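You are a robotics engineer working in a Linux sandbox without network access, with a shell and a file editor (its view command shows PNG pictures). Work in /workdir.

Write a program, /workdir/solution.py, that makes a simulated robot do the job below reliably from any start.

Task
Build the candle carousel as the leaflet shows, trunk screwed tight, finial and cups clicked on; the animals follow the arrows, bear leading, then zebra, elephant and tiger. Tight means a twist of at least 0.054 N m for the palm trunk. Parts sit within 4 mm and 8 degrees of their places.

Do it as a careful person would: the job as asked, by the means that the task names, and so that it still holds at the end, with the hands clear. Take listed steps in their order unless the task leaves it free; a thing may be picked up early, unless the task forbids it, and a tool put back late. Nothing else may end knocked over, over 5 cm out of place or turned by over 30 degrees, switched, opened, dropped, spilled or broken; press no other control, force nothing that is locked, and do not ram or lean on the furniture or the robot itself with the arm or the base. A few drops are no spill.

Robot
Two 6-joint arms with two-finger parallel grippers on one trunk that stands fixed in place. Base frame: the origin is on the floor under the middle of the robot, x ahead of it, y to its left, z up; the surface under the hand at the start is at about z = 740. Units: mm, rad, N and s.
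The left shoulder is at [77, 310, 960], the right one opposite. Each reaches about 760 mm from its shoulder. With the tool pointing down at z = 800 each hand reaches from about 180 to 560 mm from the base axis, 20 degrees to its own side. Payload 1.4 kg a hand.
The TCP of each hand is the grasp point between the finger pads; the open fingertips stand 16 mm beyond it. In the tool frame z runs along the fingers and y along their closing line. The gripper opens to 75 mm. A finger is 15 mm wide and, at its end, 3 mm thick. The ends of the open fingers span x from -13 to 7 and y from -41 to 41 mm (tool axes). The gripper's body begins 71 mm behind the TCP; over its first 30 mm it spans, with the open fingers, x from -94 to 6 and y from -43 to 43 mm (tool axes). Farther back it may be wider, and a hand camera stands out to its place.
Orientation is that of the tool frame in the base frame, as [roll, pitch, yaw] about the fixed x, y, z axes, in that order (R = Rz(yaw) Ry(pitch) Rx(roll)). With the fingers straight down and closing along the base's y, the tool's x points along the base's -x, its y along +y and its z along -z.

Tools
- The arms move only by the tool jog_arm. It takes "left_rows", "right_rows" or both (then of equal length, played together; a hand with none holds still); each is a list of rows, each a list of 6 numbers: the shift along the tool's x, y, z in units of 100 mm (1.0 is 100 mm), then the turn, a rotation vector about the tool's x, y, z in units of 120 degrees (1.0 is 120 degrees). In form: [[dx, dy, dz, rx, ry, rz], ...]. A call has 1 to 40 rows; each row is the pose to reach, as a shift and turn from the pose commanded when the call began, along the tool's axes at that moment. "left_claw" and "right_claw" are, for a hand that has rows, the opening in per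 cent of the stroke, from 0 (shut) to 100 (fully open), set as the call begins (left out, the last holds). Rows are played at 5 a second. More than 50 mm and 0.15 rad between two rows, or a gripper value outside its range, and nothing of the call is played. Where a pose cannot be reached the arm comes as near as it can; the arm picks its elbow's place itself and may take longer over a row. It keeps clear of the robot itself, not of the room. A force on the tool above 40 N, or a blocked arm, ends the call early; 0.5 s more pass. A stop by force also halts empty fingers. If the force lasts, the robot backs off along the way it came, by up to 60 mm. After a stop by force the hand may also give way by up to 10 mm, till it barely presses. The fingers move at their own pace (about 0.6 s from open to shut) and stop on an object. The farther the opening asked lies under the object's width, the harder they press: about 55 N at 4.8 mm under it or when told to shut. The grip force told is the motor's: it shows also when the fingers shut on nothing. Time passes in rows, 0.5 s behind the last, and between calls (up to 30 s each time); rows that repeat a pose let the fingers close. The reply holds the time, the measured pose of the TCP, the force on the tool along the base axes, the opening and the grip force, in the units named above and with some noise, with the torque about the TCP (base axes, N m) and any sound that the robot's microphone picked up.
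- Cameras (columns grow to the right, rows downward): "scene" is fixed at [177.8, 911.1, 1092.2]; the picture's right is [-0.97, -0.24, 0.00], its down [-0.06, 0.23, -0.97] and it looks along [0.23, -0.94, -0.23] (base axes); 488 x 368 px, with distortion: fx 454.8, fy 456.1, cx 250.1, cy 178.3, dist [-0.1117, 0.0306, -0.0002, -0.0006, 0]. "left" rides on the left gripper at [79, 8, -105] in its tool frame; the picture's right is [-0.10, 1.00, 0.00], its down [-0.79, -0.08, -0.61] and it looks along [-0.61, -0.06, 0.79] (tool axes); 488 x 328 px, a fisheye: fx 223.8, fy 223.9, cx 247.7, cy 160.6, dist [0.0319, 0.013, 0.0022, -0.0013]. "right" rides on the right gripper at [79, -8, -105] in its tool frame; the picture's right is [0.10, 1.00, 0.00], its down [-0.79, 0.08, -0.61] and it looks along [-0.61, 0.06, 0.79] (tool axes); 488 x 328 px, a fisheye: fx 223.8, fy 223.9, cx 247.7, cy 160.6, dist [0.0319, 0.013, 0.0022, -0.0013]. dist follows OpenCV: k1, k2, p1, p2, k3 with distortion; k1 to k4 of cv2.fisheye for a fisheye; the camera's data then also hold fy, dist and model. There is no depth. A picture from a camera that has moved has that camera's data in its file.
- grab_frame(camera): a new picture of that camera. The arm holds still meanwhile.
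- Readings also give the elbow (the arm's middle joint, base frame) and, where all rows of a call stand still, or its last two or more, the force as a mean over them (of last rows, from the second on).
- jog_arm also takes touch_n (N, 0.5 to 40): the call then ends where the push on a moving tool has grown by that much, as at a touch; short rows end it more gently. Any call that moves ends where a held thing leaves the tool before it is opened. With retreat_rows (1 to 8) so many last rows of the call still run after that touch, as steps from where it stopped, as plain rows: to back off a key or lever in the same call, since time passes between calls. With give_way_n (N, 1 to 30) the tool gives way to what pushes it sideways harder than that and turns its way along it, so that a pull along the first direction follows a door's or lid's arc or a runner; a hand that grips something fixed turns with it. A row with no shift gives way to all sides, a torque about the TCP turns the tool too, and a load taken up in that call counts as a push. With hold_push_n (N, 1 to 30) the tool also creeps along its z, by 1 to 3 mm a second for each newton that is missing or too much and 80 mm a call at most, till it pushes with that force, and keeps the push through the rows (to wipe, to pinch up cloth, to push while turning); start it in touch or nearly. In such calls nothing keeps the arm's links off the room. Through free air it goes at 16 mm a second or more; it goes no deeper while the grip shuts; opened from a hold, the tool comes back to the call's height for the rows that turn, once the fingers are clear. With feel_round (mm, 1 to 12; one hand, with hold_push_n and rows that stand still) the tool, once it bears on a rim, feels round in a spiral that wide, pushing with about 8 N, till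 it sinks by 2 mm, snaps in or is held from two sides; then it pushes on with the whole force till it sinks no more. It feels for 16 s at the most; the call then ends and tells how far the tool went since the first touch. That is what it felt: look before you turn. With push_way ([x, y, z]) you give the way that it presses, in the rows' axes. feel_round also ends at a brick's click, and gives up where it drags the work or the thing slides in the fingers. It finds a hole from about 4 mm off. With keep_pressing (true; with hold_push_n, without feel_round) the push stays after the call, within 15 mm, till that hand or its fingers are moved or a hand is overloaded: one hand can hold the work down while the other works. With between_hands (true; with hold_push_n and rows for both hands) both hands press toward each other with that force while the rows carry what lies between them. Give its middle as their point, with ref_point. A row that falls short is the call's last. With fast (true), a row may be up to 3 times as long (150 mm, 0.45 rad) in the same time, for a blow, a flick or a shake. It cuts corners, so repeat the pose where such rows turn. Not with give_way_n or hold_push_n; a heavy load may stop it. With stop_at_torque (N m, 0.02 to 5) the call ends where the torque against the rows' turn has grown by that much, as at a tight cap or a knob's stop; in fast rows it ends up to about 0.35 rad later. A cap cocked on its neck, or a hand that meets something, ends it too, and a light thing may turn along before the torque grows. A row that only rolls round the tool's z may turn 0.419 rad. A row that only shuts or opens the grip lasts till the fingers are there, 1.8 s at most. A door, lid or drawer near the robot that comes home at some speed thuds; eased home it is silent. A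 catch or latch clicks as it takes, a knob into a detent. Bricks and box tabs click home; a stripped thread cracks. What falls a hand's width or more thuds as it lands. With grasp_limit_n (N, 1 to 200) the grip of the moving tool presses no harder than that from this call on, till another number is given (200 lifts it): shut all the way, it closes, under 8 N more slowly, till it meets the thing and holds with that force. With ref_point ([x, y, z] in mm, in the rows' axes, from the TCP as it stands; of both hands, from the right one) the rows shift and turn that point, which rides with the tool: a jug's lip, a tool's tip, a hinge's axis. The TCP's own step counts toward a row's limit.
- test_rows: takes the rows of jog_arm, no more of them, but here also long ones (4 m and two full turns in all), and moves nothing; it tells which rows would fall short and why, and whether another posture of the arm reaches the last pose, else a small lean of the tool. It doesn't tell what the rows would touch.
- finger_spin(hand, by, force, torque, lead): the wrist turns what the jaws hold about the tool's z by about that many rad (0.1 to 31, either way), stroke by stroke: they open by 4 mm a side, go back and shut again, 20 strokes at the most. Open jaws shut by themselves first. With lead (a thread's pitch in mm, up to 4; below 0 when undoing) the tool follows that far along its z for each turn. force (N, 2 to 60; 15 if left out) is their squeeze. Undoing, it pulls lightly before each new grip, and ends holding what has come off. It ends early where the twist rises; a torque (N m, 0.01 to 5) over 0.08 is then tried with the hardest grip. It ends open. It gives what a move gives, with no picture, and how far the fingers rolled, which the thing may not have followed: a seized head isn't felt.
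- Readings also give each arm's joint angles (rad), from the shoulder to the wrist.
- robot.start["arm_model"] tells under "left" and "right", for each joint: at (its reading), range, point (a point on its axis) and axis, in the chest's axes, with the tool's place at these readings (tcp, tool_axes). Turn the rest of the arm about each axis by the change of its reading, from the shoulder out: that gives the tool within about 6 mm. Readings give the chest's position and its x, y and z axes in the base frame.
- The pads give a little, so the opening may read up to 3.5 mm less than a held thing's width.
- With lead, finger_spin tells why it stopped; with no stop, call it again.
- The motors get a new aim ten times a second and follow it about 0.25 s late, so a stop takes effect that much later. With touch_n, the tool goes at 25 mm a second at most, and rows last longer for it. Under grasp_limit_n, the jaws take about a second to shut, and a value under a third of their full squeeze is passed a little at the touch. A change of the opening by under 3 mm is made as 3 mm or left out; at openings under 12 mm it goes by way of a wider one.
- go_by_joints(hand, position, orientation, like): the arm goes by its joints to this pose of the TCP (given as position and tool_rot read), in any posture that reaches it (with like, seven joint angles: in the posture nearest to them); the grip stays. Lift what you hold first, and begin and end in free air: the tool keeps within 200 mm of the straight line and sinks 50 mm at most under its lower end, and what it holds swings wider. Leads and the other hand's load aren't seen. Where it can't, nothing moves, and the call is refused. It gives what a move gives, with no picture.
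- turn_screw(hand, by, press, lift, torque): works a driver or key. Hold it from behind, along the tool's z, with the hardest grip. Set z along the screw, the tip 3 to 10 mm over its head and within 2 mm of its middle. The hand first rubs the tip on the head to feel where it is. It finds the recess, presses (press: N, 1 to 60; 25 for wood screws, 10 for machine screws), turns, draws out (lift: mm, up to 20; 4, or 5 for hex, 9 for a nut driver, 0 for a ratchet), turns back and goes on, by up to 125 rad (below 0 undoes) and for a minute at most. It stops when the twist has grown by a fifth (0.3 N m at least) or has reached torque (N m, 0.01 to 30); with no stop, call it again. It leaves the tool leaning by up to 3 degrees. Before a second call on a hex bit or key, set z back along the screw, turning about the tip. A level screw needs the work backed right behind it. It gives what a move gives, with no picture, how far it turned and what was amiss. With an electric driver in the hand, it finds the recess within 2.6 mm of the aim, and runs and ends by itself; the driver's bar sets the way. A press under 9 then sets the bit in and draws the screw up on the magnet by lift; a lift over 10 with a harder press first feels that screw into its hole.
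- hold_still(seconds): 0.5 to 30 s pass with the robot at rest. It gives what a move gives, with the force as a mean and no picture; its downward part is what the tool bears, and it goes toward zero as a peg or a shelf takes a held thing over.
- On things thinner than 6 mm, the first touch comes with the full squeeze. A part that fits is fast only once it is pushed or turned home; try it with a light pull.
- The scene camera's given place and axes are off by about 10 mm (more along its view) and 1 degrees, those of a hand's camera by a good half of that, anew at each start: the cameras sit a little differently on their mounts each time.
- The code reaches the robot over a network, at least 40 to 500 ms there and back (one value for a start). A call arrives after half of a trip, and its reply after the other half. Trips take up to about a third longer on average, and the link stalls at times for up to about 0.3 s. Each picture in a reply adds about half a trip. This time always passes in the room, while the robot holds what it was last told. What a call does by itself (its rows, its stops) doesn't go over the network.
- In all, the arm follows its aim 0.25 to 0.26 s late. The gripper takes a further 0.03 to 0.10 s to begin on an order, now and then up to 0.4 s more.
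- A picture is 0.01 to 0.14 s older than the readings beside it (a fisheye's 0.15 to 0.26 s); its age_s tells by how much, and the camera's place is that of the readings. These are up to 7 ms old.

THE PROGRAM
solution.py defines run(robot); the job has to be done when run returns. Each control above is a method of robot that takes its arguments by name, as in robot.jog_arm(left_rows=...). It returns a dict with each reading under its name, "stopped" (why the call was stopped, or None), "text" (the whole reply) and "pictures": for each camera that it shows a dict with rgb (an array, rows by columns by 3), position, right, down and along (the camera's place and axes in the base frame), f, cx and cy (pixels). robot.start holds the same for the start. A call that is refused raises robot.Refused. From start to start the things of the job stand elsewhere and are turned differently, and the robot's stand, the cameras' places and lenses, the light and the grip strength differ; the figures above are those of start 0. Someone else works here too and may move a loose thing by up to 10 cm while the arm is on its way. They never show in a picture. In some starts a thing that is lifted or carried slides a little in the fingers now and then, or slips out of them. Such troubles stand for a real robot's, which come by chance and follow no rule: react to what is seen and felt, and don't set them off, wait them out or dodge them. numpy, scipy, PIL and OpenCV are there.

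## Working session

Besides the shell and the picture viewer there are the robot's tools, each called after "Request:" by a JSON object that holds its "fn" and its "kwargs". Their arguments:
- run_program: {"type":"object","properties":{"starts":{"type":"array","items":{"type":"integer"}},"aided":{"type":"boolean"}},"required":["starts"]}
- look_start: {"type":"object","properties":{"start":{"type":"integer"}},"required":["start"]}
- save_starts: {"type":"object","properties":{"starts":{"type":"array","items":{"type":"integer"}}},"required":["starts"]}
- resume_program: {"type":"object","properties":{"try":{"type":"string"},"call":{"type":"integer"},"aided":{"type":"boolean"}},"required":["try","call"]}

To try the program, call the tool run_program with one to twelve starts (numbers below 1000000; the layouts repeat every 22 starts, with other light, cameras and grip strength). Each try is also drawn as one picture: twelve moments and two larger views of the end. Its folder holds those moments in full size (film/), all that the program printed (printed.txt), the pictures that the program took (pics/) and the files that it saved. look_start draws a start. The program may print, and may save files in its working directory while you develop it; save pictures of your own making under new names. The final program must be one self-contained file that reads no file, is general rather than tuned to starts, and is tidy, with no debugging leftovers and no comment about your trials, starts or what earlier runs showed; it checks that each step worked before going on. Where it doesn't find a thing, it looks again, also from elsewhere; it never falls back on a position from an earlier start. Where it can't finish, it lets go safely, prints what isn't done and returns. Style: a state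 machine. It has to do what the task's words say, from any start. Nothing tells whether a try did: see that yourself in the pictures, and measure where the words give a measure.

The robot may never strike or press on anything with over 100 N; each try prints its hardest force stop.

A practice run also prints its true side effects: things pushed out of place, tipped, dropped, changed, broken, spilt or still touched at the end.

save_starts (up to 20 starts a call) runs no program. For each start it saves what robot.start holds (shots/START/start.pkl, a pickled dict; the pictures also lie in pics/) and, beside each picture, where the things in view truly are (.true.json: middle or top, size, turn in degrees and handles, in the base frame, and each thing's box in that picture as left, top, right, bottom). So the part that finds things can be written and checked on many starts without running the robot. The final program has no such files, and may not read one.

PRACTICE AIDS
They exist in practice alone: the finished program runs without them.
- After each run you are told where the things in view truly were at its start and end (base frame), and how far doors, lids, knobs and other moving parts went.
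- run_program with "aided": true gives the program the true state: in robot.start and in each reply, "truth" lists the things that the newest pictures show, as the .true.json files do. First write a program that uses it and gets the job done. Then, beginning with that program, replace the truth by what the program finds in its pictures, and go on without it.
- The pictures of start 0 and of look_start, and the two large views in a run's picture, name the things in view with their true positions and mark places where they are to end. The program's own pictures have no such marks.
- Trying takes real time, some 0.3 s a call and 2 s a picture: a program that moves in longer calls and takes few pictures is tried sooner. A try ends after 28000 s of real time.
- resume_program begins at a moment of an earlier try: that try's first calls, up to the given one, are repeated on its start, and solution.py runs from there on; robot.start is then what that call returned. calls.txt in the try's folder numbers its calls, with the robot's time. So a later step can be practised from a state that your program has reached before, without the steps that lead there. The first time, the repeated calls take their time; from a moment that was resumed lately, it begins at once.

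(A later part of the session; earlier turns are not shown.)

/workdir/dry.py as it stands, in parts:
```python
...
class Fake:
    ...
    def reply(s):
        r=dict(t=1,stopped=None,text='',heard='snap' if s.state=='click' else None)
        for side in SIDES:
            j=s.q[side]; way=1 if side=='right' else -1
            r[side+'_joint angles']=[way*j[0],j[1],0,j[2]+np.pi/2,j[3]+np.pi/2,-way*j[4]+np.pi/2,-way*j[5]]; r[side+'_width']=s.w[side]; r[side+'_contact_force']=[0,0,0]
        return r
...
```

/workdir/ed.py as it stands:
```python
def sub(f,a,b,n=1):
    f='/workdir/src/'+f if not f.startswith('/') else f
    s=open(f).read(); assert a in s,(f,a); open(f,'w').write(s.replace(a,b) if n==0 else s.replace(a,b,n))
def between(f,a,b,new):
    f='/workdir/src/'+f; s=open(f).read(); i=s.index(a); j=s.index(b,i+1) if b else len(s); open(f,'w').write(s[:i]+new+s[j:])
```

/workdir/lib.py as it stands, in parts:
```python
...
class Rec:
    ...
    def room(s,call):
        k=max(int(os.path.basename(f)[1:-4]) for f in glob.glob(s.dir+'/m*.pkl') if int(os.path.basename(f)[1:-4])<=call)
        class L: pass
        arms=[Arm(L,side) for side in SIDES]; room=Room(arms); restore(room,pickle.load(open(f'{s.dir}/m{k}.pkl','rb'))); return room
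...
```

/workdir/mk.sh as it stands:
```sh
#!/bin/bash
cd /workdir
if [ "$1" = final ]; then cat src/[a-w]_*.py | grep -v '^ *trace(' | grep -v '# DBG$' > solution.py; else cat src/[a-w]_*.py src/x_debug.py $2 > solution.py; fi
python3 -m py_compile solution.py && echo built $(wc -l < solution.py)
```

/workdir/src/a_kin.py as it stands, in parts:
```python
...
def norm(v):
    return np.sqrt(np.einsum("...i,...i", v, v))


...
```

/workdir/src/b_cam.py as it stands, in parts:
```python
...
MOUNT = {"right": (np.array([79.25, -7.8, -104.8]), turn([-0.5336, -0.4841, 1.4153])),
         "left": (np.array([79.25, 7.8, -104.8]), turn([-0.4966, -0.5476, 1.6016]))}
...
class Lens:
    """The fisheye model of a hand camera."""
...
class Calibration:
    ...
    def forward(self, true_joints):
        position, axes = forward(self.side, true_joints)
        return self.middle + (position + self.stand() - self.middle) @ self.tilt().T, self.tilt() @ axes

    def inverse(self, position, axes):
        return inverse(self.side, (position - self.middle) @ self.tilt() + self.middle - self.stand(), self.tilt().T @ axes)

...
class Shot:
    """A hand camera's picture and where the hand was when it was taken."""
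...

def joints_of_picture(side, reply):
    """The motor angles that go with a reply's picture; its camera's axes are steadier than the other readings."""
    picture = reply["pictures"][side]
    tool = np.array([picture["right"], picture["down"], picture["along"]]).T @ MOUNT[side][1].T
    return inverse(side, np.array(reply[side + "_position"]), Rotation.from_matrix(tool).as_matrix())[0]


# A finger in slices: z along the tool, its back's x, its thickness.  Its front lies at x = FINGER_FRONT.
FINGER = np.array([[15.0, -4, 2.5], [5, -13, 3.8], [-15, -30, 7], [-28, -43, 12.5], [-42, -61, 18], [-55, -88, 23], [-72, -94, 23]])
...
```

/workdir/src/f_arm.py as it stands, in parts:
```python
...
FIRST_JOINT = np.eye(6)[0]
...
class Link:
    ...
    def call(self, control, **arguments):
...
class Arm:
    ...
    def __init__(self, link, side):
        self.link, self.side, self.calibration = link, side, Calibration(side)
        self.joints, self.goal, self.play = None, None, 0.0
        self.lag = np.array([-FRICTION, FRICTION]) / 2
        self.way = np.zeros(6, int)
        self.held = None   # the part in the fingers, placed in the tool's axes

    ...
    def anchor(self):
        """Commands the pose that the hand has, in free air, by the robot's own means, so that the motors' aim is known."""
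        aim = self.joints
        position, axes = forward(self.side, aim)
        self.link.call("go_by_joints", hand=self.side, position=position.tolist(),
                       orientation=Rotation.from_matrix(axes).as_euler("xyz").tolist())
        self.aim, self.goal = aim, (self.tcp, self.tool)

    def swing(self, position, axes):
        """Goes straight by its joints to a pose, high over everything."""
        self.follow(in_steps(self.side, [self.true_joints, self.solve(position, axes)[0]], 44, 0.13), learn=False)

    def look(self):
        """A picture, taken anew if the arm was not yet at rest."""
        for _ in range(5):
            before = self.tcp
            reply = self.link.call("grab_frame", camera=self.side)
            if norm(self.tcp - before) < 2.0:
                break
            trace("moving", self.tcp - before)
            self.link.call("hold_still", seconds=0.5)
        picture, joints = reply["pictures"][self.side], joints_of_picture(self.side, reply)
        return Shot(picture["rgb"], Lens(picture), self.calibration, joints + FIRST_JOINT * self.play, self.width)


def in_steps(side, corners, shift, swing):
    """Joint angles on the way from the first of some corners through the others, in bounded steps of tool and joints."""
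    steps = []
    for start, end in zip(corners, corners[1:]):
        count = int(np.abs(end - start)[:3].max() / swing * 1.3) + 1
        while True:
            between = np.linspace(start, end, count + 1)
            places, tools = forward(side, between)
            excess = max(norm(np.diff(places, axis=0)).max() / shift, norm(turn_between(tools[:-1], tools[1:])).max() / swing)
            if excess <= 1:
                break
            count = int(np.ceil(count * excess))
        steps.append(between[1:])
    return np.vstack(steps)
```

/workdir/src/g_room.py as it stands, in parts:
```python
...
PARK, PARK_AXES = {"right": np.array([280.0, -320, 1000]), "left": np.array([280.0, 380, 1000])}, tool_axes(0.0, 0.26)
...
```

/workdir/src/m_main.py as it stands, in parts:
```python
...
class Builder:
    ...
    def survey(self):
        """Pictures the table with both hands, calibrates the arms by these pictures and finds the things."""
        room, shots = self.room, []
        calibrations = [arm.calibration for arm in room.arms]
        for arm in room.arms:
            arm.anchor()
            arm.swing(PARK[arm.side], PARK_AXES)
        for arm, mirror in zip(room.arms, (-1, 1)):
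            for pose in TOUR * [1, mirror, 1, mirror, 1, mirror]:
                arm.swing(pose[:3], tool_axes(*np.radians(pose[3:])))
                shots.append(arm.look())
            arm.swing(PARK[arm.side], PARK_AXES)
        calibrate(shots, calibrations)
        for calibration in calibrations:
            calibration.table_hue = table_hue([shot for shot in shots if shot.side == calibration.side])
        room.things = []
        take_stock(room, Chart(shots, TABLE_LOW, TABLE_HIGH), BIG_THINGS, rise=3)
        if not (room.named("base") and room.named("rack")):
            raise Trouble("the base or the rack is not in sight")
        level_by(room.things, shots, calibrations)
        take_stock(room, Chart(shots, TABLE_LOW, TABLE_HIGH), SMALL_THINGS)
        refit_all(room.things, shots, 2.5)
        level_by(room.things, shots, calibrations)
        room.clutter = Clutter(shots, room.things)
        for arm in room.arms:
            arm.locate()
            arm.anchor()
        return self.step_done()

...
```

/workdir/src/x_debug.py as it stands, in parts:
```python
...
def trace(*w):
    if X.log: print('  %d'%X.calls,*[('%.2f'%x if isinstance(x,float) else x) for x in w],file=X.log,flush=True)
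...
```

Request:
{"fn": "run_program", "kwargs": {"starts": [74,79], "aided": true}}

```text
start 74: the program crashed; ended at 7 s after 6 calls; force stops 0; side effects: none; picture: runs/051_start74/film.png
truly, at the start (base frame, mm): carousel base middle [433.0, -115.0, 770.0], turned -90.0 degrees; brass collar middle [294.0, -89.0, 748.0], turned 34.0 degrees; carousel turntable middle [532.0, -309.0, 761.0], turned -76.0 degrees; wooden tiger middle [291.0, 67.0, 758.0], turned 83.0 degrees; wooden elephant middle [614.0, 178.0, 760.0], turned 120.0 degrees; wooden zebra middle [239.0, 199.0, 763.0], turned -63.0 degrees; wooden bear middle [518.0, 172.0, 758.0], turned -119.0 degrees; palm crown middle [271.0, -259.0, 751.0], turned 110.0 degrees; carousel fan middle [362.0, -360.0, 754.0], turned 94.0 degrees; thin red candle middle [345.0, 107.0, 779.0], turned 92.0 degrees; thin red candle middle [395.0, 109.0, 779.0], turned 92.0 degrees; thin red candle middle [445.0, 110.0, 779.0], turned 92.0 degrees; thin red candle middle [495.0, 112.0, 779.0], turned 92.0 degrees; palm trunk middle [551.0, 64.0, 813.0], turned 92.0 degrees; brass finial middle [279.0, -27.0, 750.0], turned -153.0 degrees; candle cup middle [724.0, 111.0, 755.0], turned 60.0 degrees
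truly, at the end (base frame, mm): carousel base middle [433.0, -115.0, 770.0], turned -90.0 degrees; brass collar middle [294.0, -89.0, 748.0], turned 34.0 degrees; carousel turntable middle [532.0, -309.0, 761.0], turned -76.0 degrees; wooden tiger middle [291.0, 67.0, 758.0], turned 83.0 degrees; wooden elephant middle [614.0, 178.0, 760.0], turned 120.0 degrees; wooden zebra middle [239.0, 199.0, 763.0], turned -63.0 degrees; wooden bear middle [518.0, 172.0, 758.0], turned -119.0 degrees; palm crown middle [271.0, -259.0, 751.0], turned 110.0 degrees; carousel fan middle [362.0, -360.0, 754.0], turned 94.0 degrees; thin red candle middle [345.0, 107.0, 779.0], turned 92.0 degrees; thin red candle middle [395.0, 109.0, 779.0], turned 92.0 degrees; thin red candle middle [445.0, 110.0, 779.0], turned 92.0 degrees; thin red candle middle [495.0, 112.0, 779.0], turned 92.0 degrees; palm trunk middle [551.0, 64.0, 813.0], turned 92.0 degrees; brass finial middle [279.0, -27.0, 750.0], turned -153.0 degrees; candle cup middle [724.0, 111.0, 755.0], turned 60.0 degrees
Traceback (most recent call last):
  File "solution.py", line 2603, in run
    try: B.run()
         ~~~~~^^
  File "solution.py", line 2271, in run
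    state = state()
  File "solution.py", line 2598, in g
    return f()
  File "solution.py", line 2299, in survey
    shots.append(arm.look())
                 ~~~~~~~~^^
  File "solution.py", line 2565, in look
    sh=_look(a); sh.call=X.calls; sh.truth=X.all; sh.state=X.state; sh.held=next((b.load() for b in X.B.room.arms if b.held),None); w=[(b.tcp,b.tool,b.width) for b in X.B.room.arms if b.held]; sh.pic=len(X.shots)
  File "solution.py", line 1263, in look
    picture, joints = reply["pictures"][self.side], joints_of_picture(self.side, reply)
                                                    ~~~~~~~~~~~~~~~~~^^^^^^^^^^^^^^^^^^
  File "solution.py", line 245, in joints_of_picture
    return inverse(side, np.array(reply[side + "_position"]), Rotation.from_matrix(tool).as_matrix())[0]
                                  ~~~~~^^^^^^^^^^^^^^^^^^^^
KeyError: 'right_position'

start 79: the program crashed; ended at 8 s after 6 calls; force stops 0; side effects: none; picture: runs/051_start79/film.png
truly, at the start (base frame, mm): carousel base middle [483.0, -215.0, 770.0], turned -90.0 degrees; brass collar middle [655.0, -261.0, 748.0], turned 137.0 degrees; carousel turntable middle [572.0, -413.0, 761.0], turned -79.0 degrees; wooden tiger middle [305.0, -493.0, 758.0], turned -70.0 degrees; wooden elephant middle [654.0, -5.0, 760.0], turned 97.0 degrees; wooden zebra middle [418.0, -347.0, 763.0], turned 103.0 degrees; wooden bear middle [289.0, 135.0, 758.0], turned -121.0 degrees; palm crown middle [319.0, -362.0, 751.0], turned 115.0 degrees; carousel fan middle [428.0, -460.0, 754.0], turned 100.0 degrees; thin red candle middle [314.0, -6.0, 779.0], turned 86.0 degrees; thin red candle middle [364.0, -10.0, 779.0], turned 86.0 degrees; thin red candle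 middle [414.0, -13.0, 779.0], turned 86.0 degrees; thin red candle middle [464.0, -17.0, 779.0], turned 86.0 degrees; palm trunk middle [515.0, -71.0, 813.0], turned 86.0 degrees; brass finial middle [558.0, 57.0, 750.0], turned -81.0 degrees; candle cup middle [339.0, -269.0, 755.0], turned -49.0 degrees
truly, at the end (base frame, mm): carousel base middle [483.0, -215.0, 770.0], turned -90.0 degrees; brass collar middle [655.0, -261.0, 748.0], turned 137.0 degrees; carousel turntable middle [572.0, -413.0, 761.0], turned -79.0 degrees; wooden tiger middle [305.0, -493.0, 758.0], turned -70.0 degrees; wooden elephant middle [654.0, -5.0, 760.0], turned 97.0 degrees; wooden zebra middle [418.0, -347.0, 763.0], turned 103.0 degrees; wooden bear middle [289.0, 135.0, 758.0], turned -121.0 degrees; palm crown middle [319.0, -362.0, 751.0], turned 115.0 degrees; carousel fan middle [428.0, -460.0, 754.0], turned 100.0 degrees; thin red candle middle [314.0, -6.0, 779.0], turned 86.0 degrees; thin red candle middle [364.0, -10.0, 779.0], turned 86.0 degrees; thin red candle middle [414.0, -13.0, 779.0], turned 86.0 degrees; thin red candle middle [464.0, -17.0, 779.0], turned 86.0 degrees; palm trunk middle [515.0, -71.0, 813.0], turned 86.0 degrees; brass finial middle [558.0, 57.0, 750.0], turned -81.0 degrees; candle cup middle [339.0, -269.0, 755.0], turned -49.0 degrees
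Traceback (most recent call last):
  File "solution.py", line 2603, in run
    try: B.run()
         ~~~~~^^
  File "solution.py", line 2271, in run
    state = state()
  File "solution.py", line 2598, in g
    return f()
  File "solution.py", line 2299, in survey
    shots.append(arm.look())
                 ~~~~~~~~^^
  File "solution.py", line 2565, in look
    sh=_look(a); sh.call=X.calls; sh.truth=X.all; sh.state=X.state; sh.held=next((b.load() for b in X.B.room.arms if b.held),None); w=[(b.tcp,b.tool,b.width) for b in X.B.room.arms if b.held]; sh.pic=len(X.shots)
  File "solution.py", line 1263, in look
    picture, joints = reply["pictures"][self.side], joints_of_picture(self.side, reply)
                                                    ~~~~~~~~~~~~~~~~~^^^^^^^^^^^^^^^^^^
  File "solution.py", line 245, in joints_of_picture
    return inverse(side, np.array(reply[side + "_position"]), Rotation.from_matrix(tool).as_matrix())[0]
                                  ~~~~~^^^^^^^^^^^^^^^^^^^^
KeyError: 'right_position'
```

```bash
cd /workdir && export OMP_NUM_THREADS=1; python3 - <<'E'
from ed import *
between('b_cam.py','def joints_of_picture','# A finger in slices','''def tool_of_picture(side, picture):
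    """The hand's pose that goes with a picture's camera, if that sits at its usual place."""
    place, axes = MOUNT[side]
    tool = Rotation.from_matrix(np.array([picture["right"], picture["down"], picture["along"]]).T @ axes.T).as_matrix()
    return np.asarray(picture["position"]) - tool @ place, tool


''')
f='f_arm.py'
between(f,'    def look(self):','def in_steps','''    def measure_mount(self, reply):
        """Notes how far the place that is told for the camera lies ahead of the usual one."""
        picture = reply["pictures"][self.side]
        self.camera_ahead = (tool_of_picture(self.side, picture)[0] - reply[self.side + "_position"]) @ picture["along"]

    def look(self):
        """A picture, taken anew if the arm was not yet at rest; its camera's place is steadier than the readings."""
        for _ in range(4):
            picture = self.link.call("grab_frame", camera=self.side)["pictures"][self.side]
            position, axes = tool_of_picture(self.side, picture)
            position -= self.camera_ahead * np.asarray(picture["along"])
            if norm(position - forward(self.side, self.joints)[0]) < 2.5:
                break
            trace("moving", position - forward(self.side, self.joints)[0])
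            self.link.call("hold_still", seconds=0.5)
        joints = inverse(self.side, position, axes)[0] + FIRST_JOINT * self.play
        return Shot(picture["rgb"], Lens(picture), self.calibration, joints, self.width)


''')
sub(f,'self.joints, self.goal, self.play = None, None, 0.0','self.joints, self.goal, self.play, self.camera_ahead = None, None, 0.0, 0.0')
sub('m_main.py','''        for arm in room.arms:
            arm.anchor()
            arm.swing(PARK''','''        for arm in room.arms:
            arm.measure_mount(self.link.robot.start)
            arm.anchor()
            arm.swing(PARK''')
E
./mk.sh dbg
```

```text
built 2613
```

Request:
{"fn": "run_program", "kwargs": {"starts": [74,79], "aided": true}}

```text
start 74: the program ran to its end; ended at 341 s after 185 calls; force stops 0; side effects: carousel bear is still touched; picture: runs/052_start74/film.png
truly, at the start (base frame, mm): carousel base middle [433.0, -115.0, 770.0], turned -90.0 degrees; brass collar middle [294.0, -89.0, 748.0], turned 34.0 degrees; carousel turntable middle [532.0, -309.0, 761.0], turned -76.0 degrees; wooden tiger middle [291.0, 67.0, 758.0], turned 83.0 degrees; wooden elephant middle [614.0, 178.0, 760.0], turned 120.0 degrees; wooden zebra middle [239.0, 199.0, 763.0], turned -63.0 degrees; wooden bear middle [518.0, 172.0, 758.0], turned -119.0 degrees; palm crown middle [271.0, -259.0, 751.0], turned 110.0 degrees; carousel fan middle [362.0, -360.0, 754.0], turned 94.0 degrees; thin red candle middle [345.0, 107.0, 779.0], turned 92.0 degrees; thin red candle middle [395.0, 109.0, 779.0], turned 92.0 degrees; thin red candle middle [445.0, 110.0, 779.0], turned 92.0 degrees; thin red candle middle [495.0, 112.0, 779.0], turned 92.0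 degrees; palm trunk middle [551.0, 64.0, 813.0], turned 92.0 degrees; brass finial middle [279.0, -27.0, 750.0], turned -153.0 degrees; candle cup middle [724.0, 111.0, 755.0], turned 60.0 degrees
truly, at the end (base frame, mm): carousel base middle [433.0, -115.0, 770.0], turned -90.0 degrees; carousel turntable middle [433.0, -115.0, 795.0], turned -19.0 degrees; wooden tiger middle [291.0, 67.0, 758.0], turned 83.0 degrees; wooden elephant middle [614.0, 178.0, 760.0], turned 120.0 degrees; wooden zebra middle [239.0, 199.0, 763.0], turned -63.0 degrees; wooden bear middle [273.0, -316.0, 985.0], turned 180.0 degrees; palm crown middle [271.0, -259.0, 751.0], turned 110.0 degrees; carousel fan middle [362.0, -360.0, 754.0], turned 94.0 degrees; thin red candle middle [345.0, 107.0, 779.0], turned 92.0 degrees; thin red candle middle [395.0, 109.0, 779.0], turned 92.0 degrees; thin red candle middle [445.0, 110.0, 779.0], turned 92.0 degrees; thin red candle middle [495.0, 112.0, 779.0], turned 92.0 degrees; palm trunk middle [551.0, 64.0, 813.0], turned 92.0 degrees; brass finial middle [279.0, -27.0, 750.0], turned -153.0 degrees; candle cup middle [724.0, 111.0, 755.0], turned 60.0 degrees; candle cup middle [649.0, 76.0, 755.0], turned -104.0 degrees
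insert: the left hand fell short
recover: no way for the right hand
recover: no way for the right hand
recover: no way for the right hand
recover: no way for the right hand
recover: no way for the right hand
recover: no way for the right hand
recover: no way for the right hand
recover: no way for the right hand
recover: no way for the right hand
recover: no way for the right hand
recover: no way for the right hand
finish: no way for the right hand
not done: bear, zebra, elephant, tiger, trunk, crown, fan, finial, cup, cup, cup, cup, candle, candle, candle, candle

start 79: the program ran to its end; ended at 1823 s after 1147 calls; force stops 0; side effects: none; picture: runs/052_start79/film.png
truly, at the start (base frame, mm): carousel base middle [483.0, -215.0, 770.0], turned -90.0 degrees; brass collar middle [655.0, -261.0, 748.0], turned 137.0 degrees; carousel turntable middle [572.0, -413.0, 761.0], turned -79.0 degrees; wooden tiger middle [305.0, -493.0, 758.0], turned -70.0 degrees; wooden elephant middle [654.0, -5.0, 760.0], turned 97.0 degrees; wooden zebra middle [418.0, -347.0, 763.0], turned 103.0 degrees; wooden bear middle [289.0, 135.0, 758.0], turned -121.0 degrees; palm crown middle [319.0, -362.0, 751.0], turned 115.0 degrees; carousel fan middle [428.0, -460.0, 754.0], turned 100.0 degrees; thin red candle middle [314.0, -6.0, 779.0], turned 86.0 degrees; thin red candle middle [364.0, -10.0, 779.0], turned 86.0 degrees; thin red candle middle [414.0, -13.0, 779.0], turned 86.0 degrees; thin red candle middle [464.0, -17.0, 779.0], turned 86.0 degrees; palm trunk middle [515.0, -71.0, 813.0], turned 86.0 degrees; brass finial middle [558.0, 57.0, 750.0], turned -81.0 degrees; candle cup middle [339.0, -269.0, 755.0], turned -49.0 degrees
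truly, at the end (base frame, mm): carousel base middle [482.0, -214.0, 770.0], turned -90.0 degrees; carousel turntable middle [482.0, -215.0, 795.0], turned 112.0 degrees; wooden tiger middle [516.0, -201.0, 796.0], turned 112.0 degrees; wooden elephant middle [467.0, -182.0, 798.0], turned -158.0 degrees; wooden zebra middle [450.0, -230.0, 801.0], turned -68.0 degrees; wooden bear middle [498.0, -247.0, 796.0], turned 22.0 degrees; palm crown middle [482.0, -214.0, 889.0], turned 139.0 degrees; carousel fan middle [483.0, -215.0, 914.0], turned 126.0 degrees; thin red candle middle [314.0, -6.0, 779.0], turned 86.0 degrees; thin red candle middle [364.0, -10.0, 779.0], turned 86.0 degrees; thin red candle middle [414.0, -13.0, 779.0], turned 86.0 degrees; thin red candle middle [392.0, -118.0, 746.0], turned 42.0 degrees; palm trunk middle [482.0, -215.0, 873.0], turned -140.0 degrees; brass finial middle [482.0, -215.0, 942.0], turned 145.0 degrees; candle cup middle [427.0, -160.0, 773.0], turned 10.0 degrees; candle cup middle [538.0, -269.0, 773.0], turned 57.0 degrees
pick: the fan is not where it was
look_again: the candle is not where it was
plan: no hand can bring the candle nearer
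plan: no hand can bring the candle nearer
plan: no hand can bring the candle nearer
plan: no hand can bring the candle nearer
plan: no hand can bring the candle nearer
plan: no hand can bring the candle nearer
plan: no hand can bring the candle nearer
plan: no hand can bring the candle nearer
plan: no hand can bring the candle nearer
plan: no hand can bring the candle nearer
plan: no hand can bring the candle nearer
not done: candle, candle, candle, candle
```

```bash
cd /workdir; sed -n '/PLAN bear/,$p' runs/052_start74/log.txt | cut -c1-260 | head -60; grep -E "peck|!!" runs/052_start79/log.txt | cut -c1-170 | head -50
```

```text
145 t211 cpu34 PLAN bear
  145 plan bear [518.8 174.9 740. ] 15.42 start 1.98 right 180/45 [17.  0. 24.] -> [ 398.  -103.7  778.1]
145 t211 cpu34 PICK bear
  151 sight bear [516.1 173.5 740.5] moved [-2.7 -1.3  0.6] [ 0.  -0.   0.2] 0.57 276.61
  157 gripped bear [1.1 1.4 4.7] 11.40 [-0.   0.4  0.2] 60/45
  159 in hand 11.40 [ 1.2 -0.8 -4.1] [3.7 7.2 0.2] 0.57 views 0 total [ 1.2 -0.8 -4.1] 7.17
159 t227 cpu35 INSERT bear
  170 CALL jog_arm None None ["left hand out of reach, approached as far as the arm can: row 3 (row 3: the arm would meet the robot's body; short by 6.0 mm and 0.035 rad)"]
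!! 170 insert: the left hand fell short
170 t245 cpu35 RECOVER bear
!! 171 recover: no way for the right hand
171 t246 cpu41 RECOVER bear
!! 172 recover: no way for the right hand
172 t253 cpu47 RECOVER bear
!! 173 recover: no way for the right hand
173 t260 cpu53 RECOVER bear
!! 174 recover: no way for the right hand
174 t267 cpu58 RECOVER bear
!! 175 recover: no way for the right hand
175 t274 cpu64 RECOVER bear
!! 176 recover: no way for the right hand
176 t281 cpu70 RECOVER bear
!! 177 recover: no way for the right hand
177 t288 cpu77 RECOVER bear
!! 178 recover: no way for the right hand
178 t296 cpu83 RECOVER bear
!! 179 recover: no way for the right hand
179 t303 cpu89 RECOVER bear
!! 180 recover: no way for the right hand
180 t310 cpu96 RECOVER bear
!! 181 recover: no way for the right hand
181 t318 cpu103 FINISH bear
!! 181 finish: no way for the right hand
!! 185 not done: bear, zebra, elephant, tiger, trunk, crown, fan, finial, cup, cup, cup, cup, candle, candle, candle, candle
  185 END t341 cpu109
  95 peck collar 9/41 [0. 0. 0.] [0.5 0.3 3. ] to [ 0.6  0.4 -8.4] [ 1.7  0.8 -0.5] IN
  136 peck turntable 37/25 [0. 0. 0.] [-0.4 -1.2  4. ] to [-0.3 -0.  -8.4] [ 0.6 -0.8  0.1] IN
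  175 peck bear 56/17 [0. 0. 0.] [-0.1  0.2  2.9] to [ 0.6  0.4 -6.7] [0.  0.2 2.2] IN
  216 peck zebra -35/9 [0. 0. 0.] [-1.2 -0.2  3.1] to [-1.3 -0.2 -0.3] [-1.  -0.8  3.5] MISS
  233 peck zebra -35/9 [0. 0. 0.] [-0.3  0.   3.6] to [ 0.3  0.1 -6.5] [3.5 0.  4.8] IN
  298 peck elephant 54/4 [0. 0. 0.] [-1.3 -1.5  3.7] to [ 0.1 -0.2 -6.5] [0.  1.7 3.2] IN
  337 peck tiger -35/34 [0. 0. 0.] [-0.6 -0.   2.8] to [ 0.5 -0.1 -6.4] [-0.8  0.3  2.1] IN
  376 peck trunk 13/45 [0. 0. 0.] [-0.1  0.1  2.9] to [ 0.6  1.2 -2. ] [-1.3 -2.4  3.2] MISS
  395 peck trunk 16/44 [0. 0. 0.] [0.7 0.5 4.1] to [ 0.1 -0.8 -6.7] [-0.1 -1.  -0.3] IN
  545 peck crown 10/20 [0. 0. 0.] [ 0.1 -0.   2.3] to [-0.1 -1.  -9.7] [ 1.1  0.1 -0.4] IN
!! 561 pick: the fan is not where it was
  601 peck fan 10/25 [0. 0. 0.] [-0.2  0.2  2.1] to [  0.1  -0.3 -10.4] [-1.3  0.5  0.6] IN
  667 peck finial -50/86 [0. 0. 0.] [-0.2 -0.5  3. ] to [-0.3 -0.2 -6.7] [-0.1  1.5  0.2] IN
  733 peck cup -49/60 [0. 0. 0.] [0.2 0.2 2.8] to [ 1.1 -1.6 -1.3] [-3.1  3.5  4.5] MISS
  752 peck cup -20/60 [0. 0. 0.] [ 0.7 -0.3  3.4] to [ 0.6  0.2 -1.2] [-3.2  2.9  4.5] MISS
  768 peck cup -20/63 [1. 0. 0.] [ 0.1 -0.2  2.9] to [ 3.2 -5.6  1.2] [-0.3  0.5 -0.9] MISS
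  785 peck cup -20/62 [-1.   0.9  0. ] [ 0.  -0.2  2. ] to [-0.6 -0.3 -7.2] [0.4 0.  0.6] IN
  849 peck cup 39/54 [0. 0. 0.] [-0.2 -0.9  3.9] to [ 0.8  0.1 -7.2] [-0.5 -1.   0.3] IN
  941 peck cup 120/-33 [0. 0. 0.] [-1.6  0.4  0.8] to [ 0.5 -0.  -5. ] [ 0.4 -0.6  1.8] IN
  1004 peck cup -101/-25 [0. 0. 0.] [-1.6  0.9  2. ] to [-2.   0.7 -0.7] [-1.8 -0.4  2.7] MISS
  1023 peck cup -101/-24 [0. 0. 0.] [-0.4 -0.8  4. ] to [ 1.3  1.6 -0.9] [-2.8 -0.2  4. ] MISS
  1042 peck cup -99/-26 [1. 0. 0.] [-1.8  0.4  0.6] to [ 0.  -0.4 -6.4] [-1.1 -0.5 -0.1] IN
  1106 peck candle -49/55 [0. 0. 0.] [-0.8  0.3  1.3] to [ -0.8   0.5 -11.7] [-0.9  0.4  0.1] IN
!! 1125 look_again: the candle is not where it was
!! 1135 plan: no hand can bring the candle nearer
!! 1136 plan: no hand can bring the candle nearer
!! 1137 plan: no hand can bring the candle nearer
!! 1138 plan: no hand can bring the candle nearer
!! 1139 plan: no hand can bring the candle nearer
!! 1140 plan: no hand can bring the candle nearer
!! 1141 plan: no hand can bring the candle nearer
!! 1142 plan: no hand can bring the candle nearer
!! 1143 plan: no hand can bring the candle nearer
!! 1144 plan: no hand can bring the candle nearer
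!! 1145 plan: no hand can bring the candle nearer
!! 1147 not done: candle, candle, candle, candle
```

```bash
cd /workdir; ls; wc -l src/*.py; nproc; cat opt.json; cat mk.sh
```

```text
__pycache__
an1.py
an2.py
an3.py
ba.py
base_x.py
cal0.py
colours.pkl
dry.py
ed.py
exp
f1.py
f2.py
f3.py
fitm.py
g1.py
g10.py
g11.py
g12.py
g13.py
g14.py
g15.py
g16.py
g2.py
g3.py
g4.py
g5.py
g6.py
g7.py
g8.py
g9.py
geo.py
h1.py
h10.py
h11.py
h12.py
h1a.txt
h1b.txt
h2.py
h3.py
h4.py
h5.py
h6.py
h7.py
h8.py
h9.py
i1.py
i2.py
i3.py
i4.py
i5.py
i6.py
i7.py
i8.py
i9.py
j1.py
j2.py
j3.py
j4.py
k1.pkl
k1.py
k2.py
k3.py
k4.py
kin.py
l1.py
l2.py
l3.py
lib.py
m1.py
m2.py
m3.py
m4.py
m5.py
m6.py
m7.py
m8.py
m9.py
mk.sh
opt.json
pics
plot.py
prof.py
runs
see.py
shots
solution.py
src
src_old1
src_old2
src_old3
start0
tab.py
up.py
v
viz.py
   141 src/a_kin.py
   135 src/b_cam.py
   137 src/c_cal.py
   244 src/d_parts.py
   163 src/e_fit.py
    64 src/e_paint.py
   218 src/e_see.py
   184 src/f_arm.py
   286 src/g_room.py
   307 src/h_plan.py
   103 src/j_stock.py
   262 src/k_hand.py
   303 src/m_main.py
    66 src/x_debug.py
  2613 total
2
{}
#!/bin/bash
cd /workdir
if [ "$1" = final ]; then cat src/[a-w]_*.py | grep -v '^ *trace(' | grep -v '# DBG$' > solution.py; else cat src/[a-w]_*.py src/x_debug.py $2 > solution.py; fi
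python3 -m py_compile solution.py && echo built $(wc -l < solution.py)
```

```bash
cd /workdir; cat src/k_hand.py
```

```text
# ------------------------------------------------------ picking and placing

PECKS = np.array([[0, 0, 0], [0, 0, 0]] + [radius * heading(2.4 * k) for k, radius in enumerate(np.linspace(1.0, 2.5, 6))])
FRESH_GRIP = np.diag([0.8, 0.4, 0.8, 0.01, 0.03, 0.01]) ** 2   # doubts about a held part, in the tool's axes
STEADY_GRIP = np.diag([0.5, 0.3, 0.5, 0.01, 0.02, 0.01]) ** 2
SLID_GRIP = np.diag([3.0, 0.4, 3.0, 0.02, 0.2, 0.02]) ** 2
SEAT_LEANS = (0.0, -0.04, 0.04)   # by which a part may be off the upright as it is put in or set down, rad
DROP_LEANS = (*SEAT_LEANS, -0.1, 0.1, -0.2, 0.2)
ARMS_APART = 2.5 ** 2 * np.eye(3)   # the doubt about one hand's pictures in the other's frame


def is_empty(arm, held):
    """Whether the fingers stand too close to have a part between them."""
    return arm.width < GRIPS[held.name][1] - 6


class Hand:
    """The moves of one arm with the parts."""

    def __init__(self, arm, room):
        self.arm, self.room = arm, room

    def partner(self):
        return Hand(self.room.arms[self.arm is self.room.arms[0]], self.room)

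    def go(self, position, axes, opening=None):
        """Goes to a pose by a free way, with the fingers no wider on the way than they need be."""
        arm = self.arm
        goal, reached = arm.solve(position, axes)
        if not reached:
            raise OutOfReach(f"the {arm.side} hand cannot reach {np.round(position)}")
        if opening is not None and opening < arm.width - 3:
            arm.grip(opening)
        path = Route(self.room, arm, goal, max(arm.width, opening or 0)).path()
        arm.follow(path, learn=len(path) < 12)
        if opening is not None and opening > arm.width + 3:
            arm.grip(opening)

    def park(self):
        if norm(self.arm.tcp - PARK[self.arm.side]) > 30:
            self.go(PARK[self.arm.side], PARK_AXES)
            self.arm.anchor()

    def side_views(self, position, axes, opening=None):
        """Yields pictures from both sides of a pose, as far as there is room."""
        arm = self.arm
        across = unit(axes[:, 1] * [1, 1, 0])
        across = across if across @ (arm.tcp - position) > 0 else -across
        inward = unit((SHOULDER[arm.side] - position) * [1, 1, 0])
        steps = [[side, up, pull] for side in (45, 30) for up in (30, 55, 10) for pull in (0, 35)]
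        for way in (across, -across):
            places = position + steps @ np.array([way, UP, inward])
            joints, usable = arm.solve(places, axes[None])
            usable &= self.room.clear(arm, joints, opening or arm.width, arm.held, margin=8)
            if usable.any():
                self.go(places[usable.argmax()], axes, opening)
                yield arm.look()

    def views(self, position, axes, opening=None):
        """Pictures from both sides of a pose, and then from the pose itself."""
        shots = list(self.side_views(position, axes, opening))
        self.go(position, axes, opening)
        return shots + [self.arm.look()]

    def views_of(self, target, count, rating):
        """Pictures of a point from farther off and from several sides."""
        shots = []
        for position, axes in self.room.viewpoints(self.arm, target, count, rating):
            with suppress(OutOfReach):
                self.go(position, axes, WIDE_OPEN)
                shots.append(self.arm.look())
        return shots

    def overview(self, target, count, thing=None):
        """Pictures of a point from above, and so that little hides a thing there."""
        def rating(cameras):
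            hidden = self.room.hidden_share(cameras, thing, target, self.room.others(thing)) if thing else 0
            return np.abs(norm(cameras - target) - 220) / 50 + 8 * np.maximum(0.7 - unit(cameras - target)[:, 2], 0) + 8 * hidden

        return self.views_of(target, count, rating)

    def watch(self, worker, host=None):
        """Pictures from the side of what the other hand holds, and of the thing that is to take it."""
        room, load = self.room, worker.load()
        target = (load.position + load.middle()) / 2

        def rating(cameras):
            sights = unit(cameras - target)
            hidden = room.hidden_share(cameras, load, target, room.things)
            hidden += room.hidden_share(cameras, host, target, room.others(host)) if host else 0
            askew = 1 - np.abs(sights @ worker.tool[:, 1])
            return norm(cameras - target) / 60 + 10 * (sights[:, 2] - 0.3) ** 2 + 4 * askew + 7 * hidden

        shots = self.views_of(target, 2 if host else 1, rating)
        self.park()
        for shot in shots:
            trace("watched from", norm(shot.place - target), unit(shot.place - target) @ worker.tool, "elev", np.degrees(np.arcsin(unit(shot.place - target)[2])))
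            shot.covered |= hand_mask(shot, worker, 3, [np.sign((shot.place - worker.tcp) @ worker.tool[:, 1])])
            shot.doubt = ARMS_APART
        return shots

    def pose_for(self, held, thing, slack, lifts, spins=SPINS, leans=(0.0,), like=None):
        """The handiest pose in which the hand has a part, held so, at a place; if need be, much like some axes."""
        costs, places, tools = Holds.single(held, spins, leans).options(self.room, self.arm, thing, slack, lifts)
        if not np.isfinite(costs.min()):
            raise Trouble(f"no room for the {self.arm.side} hand at the {thing.name}")
        best = np.unravel_index((costs + (0 if like is None else 10 * norm(norm(tools - like)))).argmin(), costs.shape)
        return places[best], tools[best]

    def over(self, position, axes, least, width):
        """The lowest place over a pose, but at least so high, where the hand has ample room; else the roomiest."""
        arm, more = self.arm, np.arange(0, 41, 8.0)
        places = arm.within_reach(position + np.outer(least + more, UP), axes[None])
        joints, reached = arm.solve(places, axes[None])
        gaps = self.room.gaps(arm, joints, width)[0].min(1)
        return places[np.where(np.logical_and.accumulate(reached & (gaps > 1)), gaps.clip(0, 11) - more / 20, -9).argmax()]

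    def rise(self, least):
        self.arm.glide(self.over(self.arm.tcp, self.arm.goal[1], least, self.arm.width), pace=9)

    def look_in_hand(self, shot, prior, watched=()):
        """Finds how the held part sits in the fingers, from the hand's own picture and those of the other hand."""
        held, to_room = self.arm.held, np.kron(np.eye(2), shot.tool)
        due, gripped = (pose.moved(shot.tcp + shot.tool @ pose.position, shot.tool @ pose.axes) for pose in (held, held.gripped))
        loose = linalg.block_diag(shot.doubt, 0.03 ** 2 * np.outer(due.axes[:, 2], due.axes[:, 2]) * (held.name in FOLDS))
        guesses = [(due, SLID_GRIP if watched else prior), (gripped, SLID_GRIP), (due, 3 * SLID_GRIP)]
        seen = best_fit([(pose, to_room @ spread @ to_room.T + loose) for pose, spread in guesses], [shot, *watched],
                        self.room.things, shot.tcp + 6 * shot.tool[:, 2])
        trace("in hand", self.arm.width, (seen.position - due.position) @ shot.tool, np.degrees(turn_between(due.axes, seen.axes)) @ shot.tool, seen.match, "views", len(watched), "total", (seen.position - gripped.position) @ shot.tool, np.degrees(turn_between(gripped.axes, seen.axes)) @ shot.tool[:, 1])
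        if seen.match > GOOD_MATCH:
            held.take(seen.moved((seen.position - shot.tcp) @ shot.tool, shot.tool.T @ seen.axes))

    def close_on(self, held, opening):
        """Shuts the fingers, and makes sure that they have met the part."""
        self.arm.grip(0)
        if is_empty(self.arm, held) or self.arm.width > held.width + 3:
            width = self.arm.width
            self.arm.grip(opening)
            raise Trouble(f"the fingers shut to {width:.0f} mm on the {held.name}")

    def grasp(self, part, held, slack, lifts, spins=SPINS):
        """Looks at a part from near by and grips it; notes in held how it then sits, and gives its pose as seen."""
        arm, opening = self.arm, held.width + slack
        position, axes = self.pose_for(held, part, slack, lifts, spins)
        shots = self.views(self.over(position, axes, lifts[-1], opening), axes, opening)
        seen = relocate(self.room, part, shots)
        if not part.seat and fit(seen, shots[-1:], doubt(1.0), self.room.others(part)).match < 0.7 * seen.match:
            raise Lost(part)
        position, axes = self.pose_for(held, part, slack, lifts, spins, like=axes)
        position = position + seen.position - part.position
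        if norm(turn_between(axes, arm.goal[1])) > 0.1 or norm((position - arm.tcp)[:2]) > 6:
            self.go(self.over(position, axes, lifts[-1], opening), axes)
        arm.glide(arm.within_reach(position + lifts[-1] * UP, axes), axes)
        arm.glide(position, pace=9)
        arm.settle(0.8)
        tcp, tool = arm.tcp, arm.tool
        self.close_on(held, opening)
        trace("gripped", part.name, tcp - position, arm.width, arm.tcp - tcp, yp(tool))
        planned = axes.T @ part.axes
        held.position = held.position + ((seen.position - tcp) @ tool - held.position) * [1, 0, 1]
        held.axes = rot_y(turn_between(planned, tool.T @ part.axes)[1]) @ planned
        held.gripped = held.moved()
        return seen

    def pick(self, part, held):
        arm = self.arm
        self.grasp(part, held, PICK_SLACK, LIFTS)
        arm.held = held
        self.room.things.remove(part)
        self.rise(LIFTS[-1])
        self.look_in_hand(arm.look(), FRESH_GRIP)

    def release(self):
        """Lets go of the held part, and gives it at its place in the room."""
        arm = self.arm
        arm.relax()
        part, opening, arm.held = arm.load(), arm.held.width + DROP_SLACK, None
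        self.room.things.append(part)
        arm.grip(opening)
        return part

    def set_down(self, rest):
        """Sets the held part on the table, and gives it there."""
        arm = self.arm
        position, axes = self.pose_for(arm.held, rest, DROP_SLACK, LIFTS, leans=DROP_LEANS)
        self.go(arm.within_reach(position + LIFTS[-1] * UP, axes), axes)
        self.look_in_hand(arm.look(), STEADY_GRIP, self.partner().watch(arm))
        with suppress(Trouble):
            position, axes = self.pose_for(arm.held, rest, DROP_SLACK, LIFTS, leans=DROP_LEANS, like=axes)
        if norm(turn_between(axes, arm.goal[1])) > 0.25:
            self.go(arm.within_reach(position + LIFTS[-1] * UP, axes), axes)
        load = arm.held.moved(position + axes @ arm.held.position, axes @ arm.held.axes)
        position = position + (rest.bounds()[0][2] - load.bounds()[0][2]) * UP
        arm.glide(arm.within_reach(position + 10 * UP, axes), axes)
        arm.glide(arm.within_reach(position - 0.5 * UP, axes), pace=4)
        part = self.release()
        righted = turn(np.cross(part.axes[:, 2], rest.axes[:, 2])) @ part.axes
        part.take(rest.moved(np.r_[part.position[:2], rest.position[2]], righted))
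        self.rise(LIFTS[-1])
        return part

    def measure_over(self, host, position, axes):
        """Holds the part over the thing that is to take it, finds how it sits, and gives that thing as seen."""
        shots = self.views(self.arm.within_reach(position, axes), axes)
        watched = self.partner().watch(self.arm, host)
        seen = sight(self.room, host, shots) or relocate(self.room, host, watched)
        self.room.correct(host, seen)
        for shot in watched:
            align(self.room, shot, host, seen)
        shots[-1].doubt = seen.covariance[:3, :3]
        self.look_in_hand(shots[-1], STEADY_GRIP, watched)
        return seen

    def insert(self, seat):
        """Brings the held part over its seat, tries it there till it goes in, and lowers it as far as the hand has room."""
        arm, need = self.arm, min(seat.depth - seat.slide, 8)
        spins = rot_z(QUARTERS) if seat.name == "turntable" else SPINS
        for offset in PECKS:
            position, planned = self.pose_for(arm.held, seat.thing(), DROP_SLACK, seat.lifts, spins, SEAT_LEANS)
            host = self.measure_over(seat.host, position + seat.lifts[-1] * UP, planned)
            axes = self.pose_for(arm.held, seat.thing(host), DROP_SLACK, seat.lifts, spins, SEAT_LEANS, planned)[1]
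            if norm(turn_between(planned, axes)) > 0.12:
                continue
            touch = host.point(seat.position + seat.depth * UP) - axes @ arm.held.position + offset
            arm.glide(arm.within_reach(touch + 9 * UP, axes), axes)
            arm.glide(touch + 3 * UP, pace=6)
            arm.settle(0.6)
            before = arm.tcp - touch  # DBG
            arm.glide(touch - (need + 2) * UP, pace=4, learn=False)
            trace("peck", seat.name, yp(axes), offset, before, "to", arm.tcp - touch, arm.force, "IN" if touch[2] - arm.tcp[2] > need / 2 + 0.5 else "MISS")
            if touch[2] - arm.tcp[2] > need / 2 + 0.5:
                return self.lower(touch[2] - seat.depth)
            arm.glide(arm.within_reach(touch + 14 * UP, axes), pace=6, learn=False)
        raise Trouble(f"the {seat.name} does not go in")

    def lower(self, height):
        """Goes straight down toward a height, as far as the hand has room."""
        arm = self.arm
        start = np.r_[arm.tcp[:2], arm.goal[0][2]]
        if start[2] > height + 1:
            places = np.linspace(start, np.r_[start[:2], height], int((start[2] - height) / 5) + 2)[1:]
            path, free = arm.solve(places, arm.goal[1][None])
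            free = np.logical_and.accumulate(free & self.room.clear(arm, path, arm.held.width + DROP_SLACK))
            if free.any():
                arm.follow(path[free], learn=False)
            trace("lowered to", arm.tcp[2] - height, arm.force)

    def swivel(self, centre, angle, push=0.0):
        """Turns the hand about an upright axis."""
        position, axes = self.arm.goal
        swings = rot_z(np.linspace(0, angle, int(abs(angle) / 0.11) + 2))
        self.arm.follow(self.arm.solve(centre + swings @ (position - centre), swings @ axes)[0], push, learn=False)

    def leave(self, part, opening):
        """Opens, rises from a seated part, and gives pictures of it."""
        arm = self.arm
        if arm.width < opening - 3:
            arm.relax()
            arm.grip(opening)
        self.rise(max(part.seat.lifts[-1] - max(arm.tcp[2] - part.position[2] - GRIPS[part.name][0][0], 0), 12))
        return [arm.look(), *self.side_views(*arm.goal)]
```

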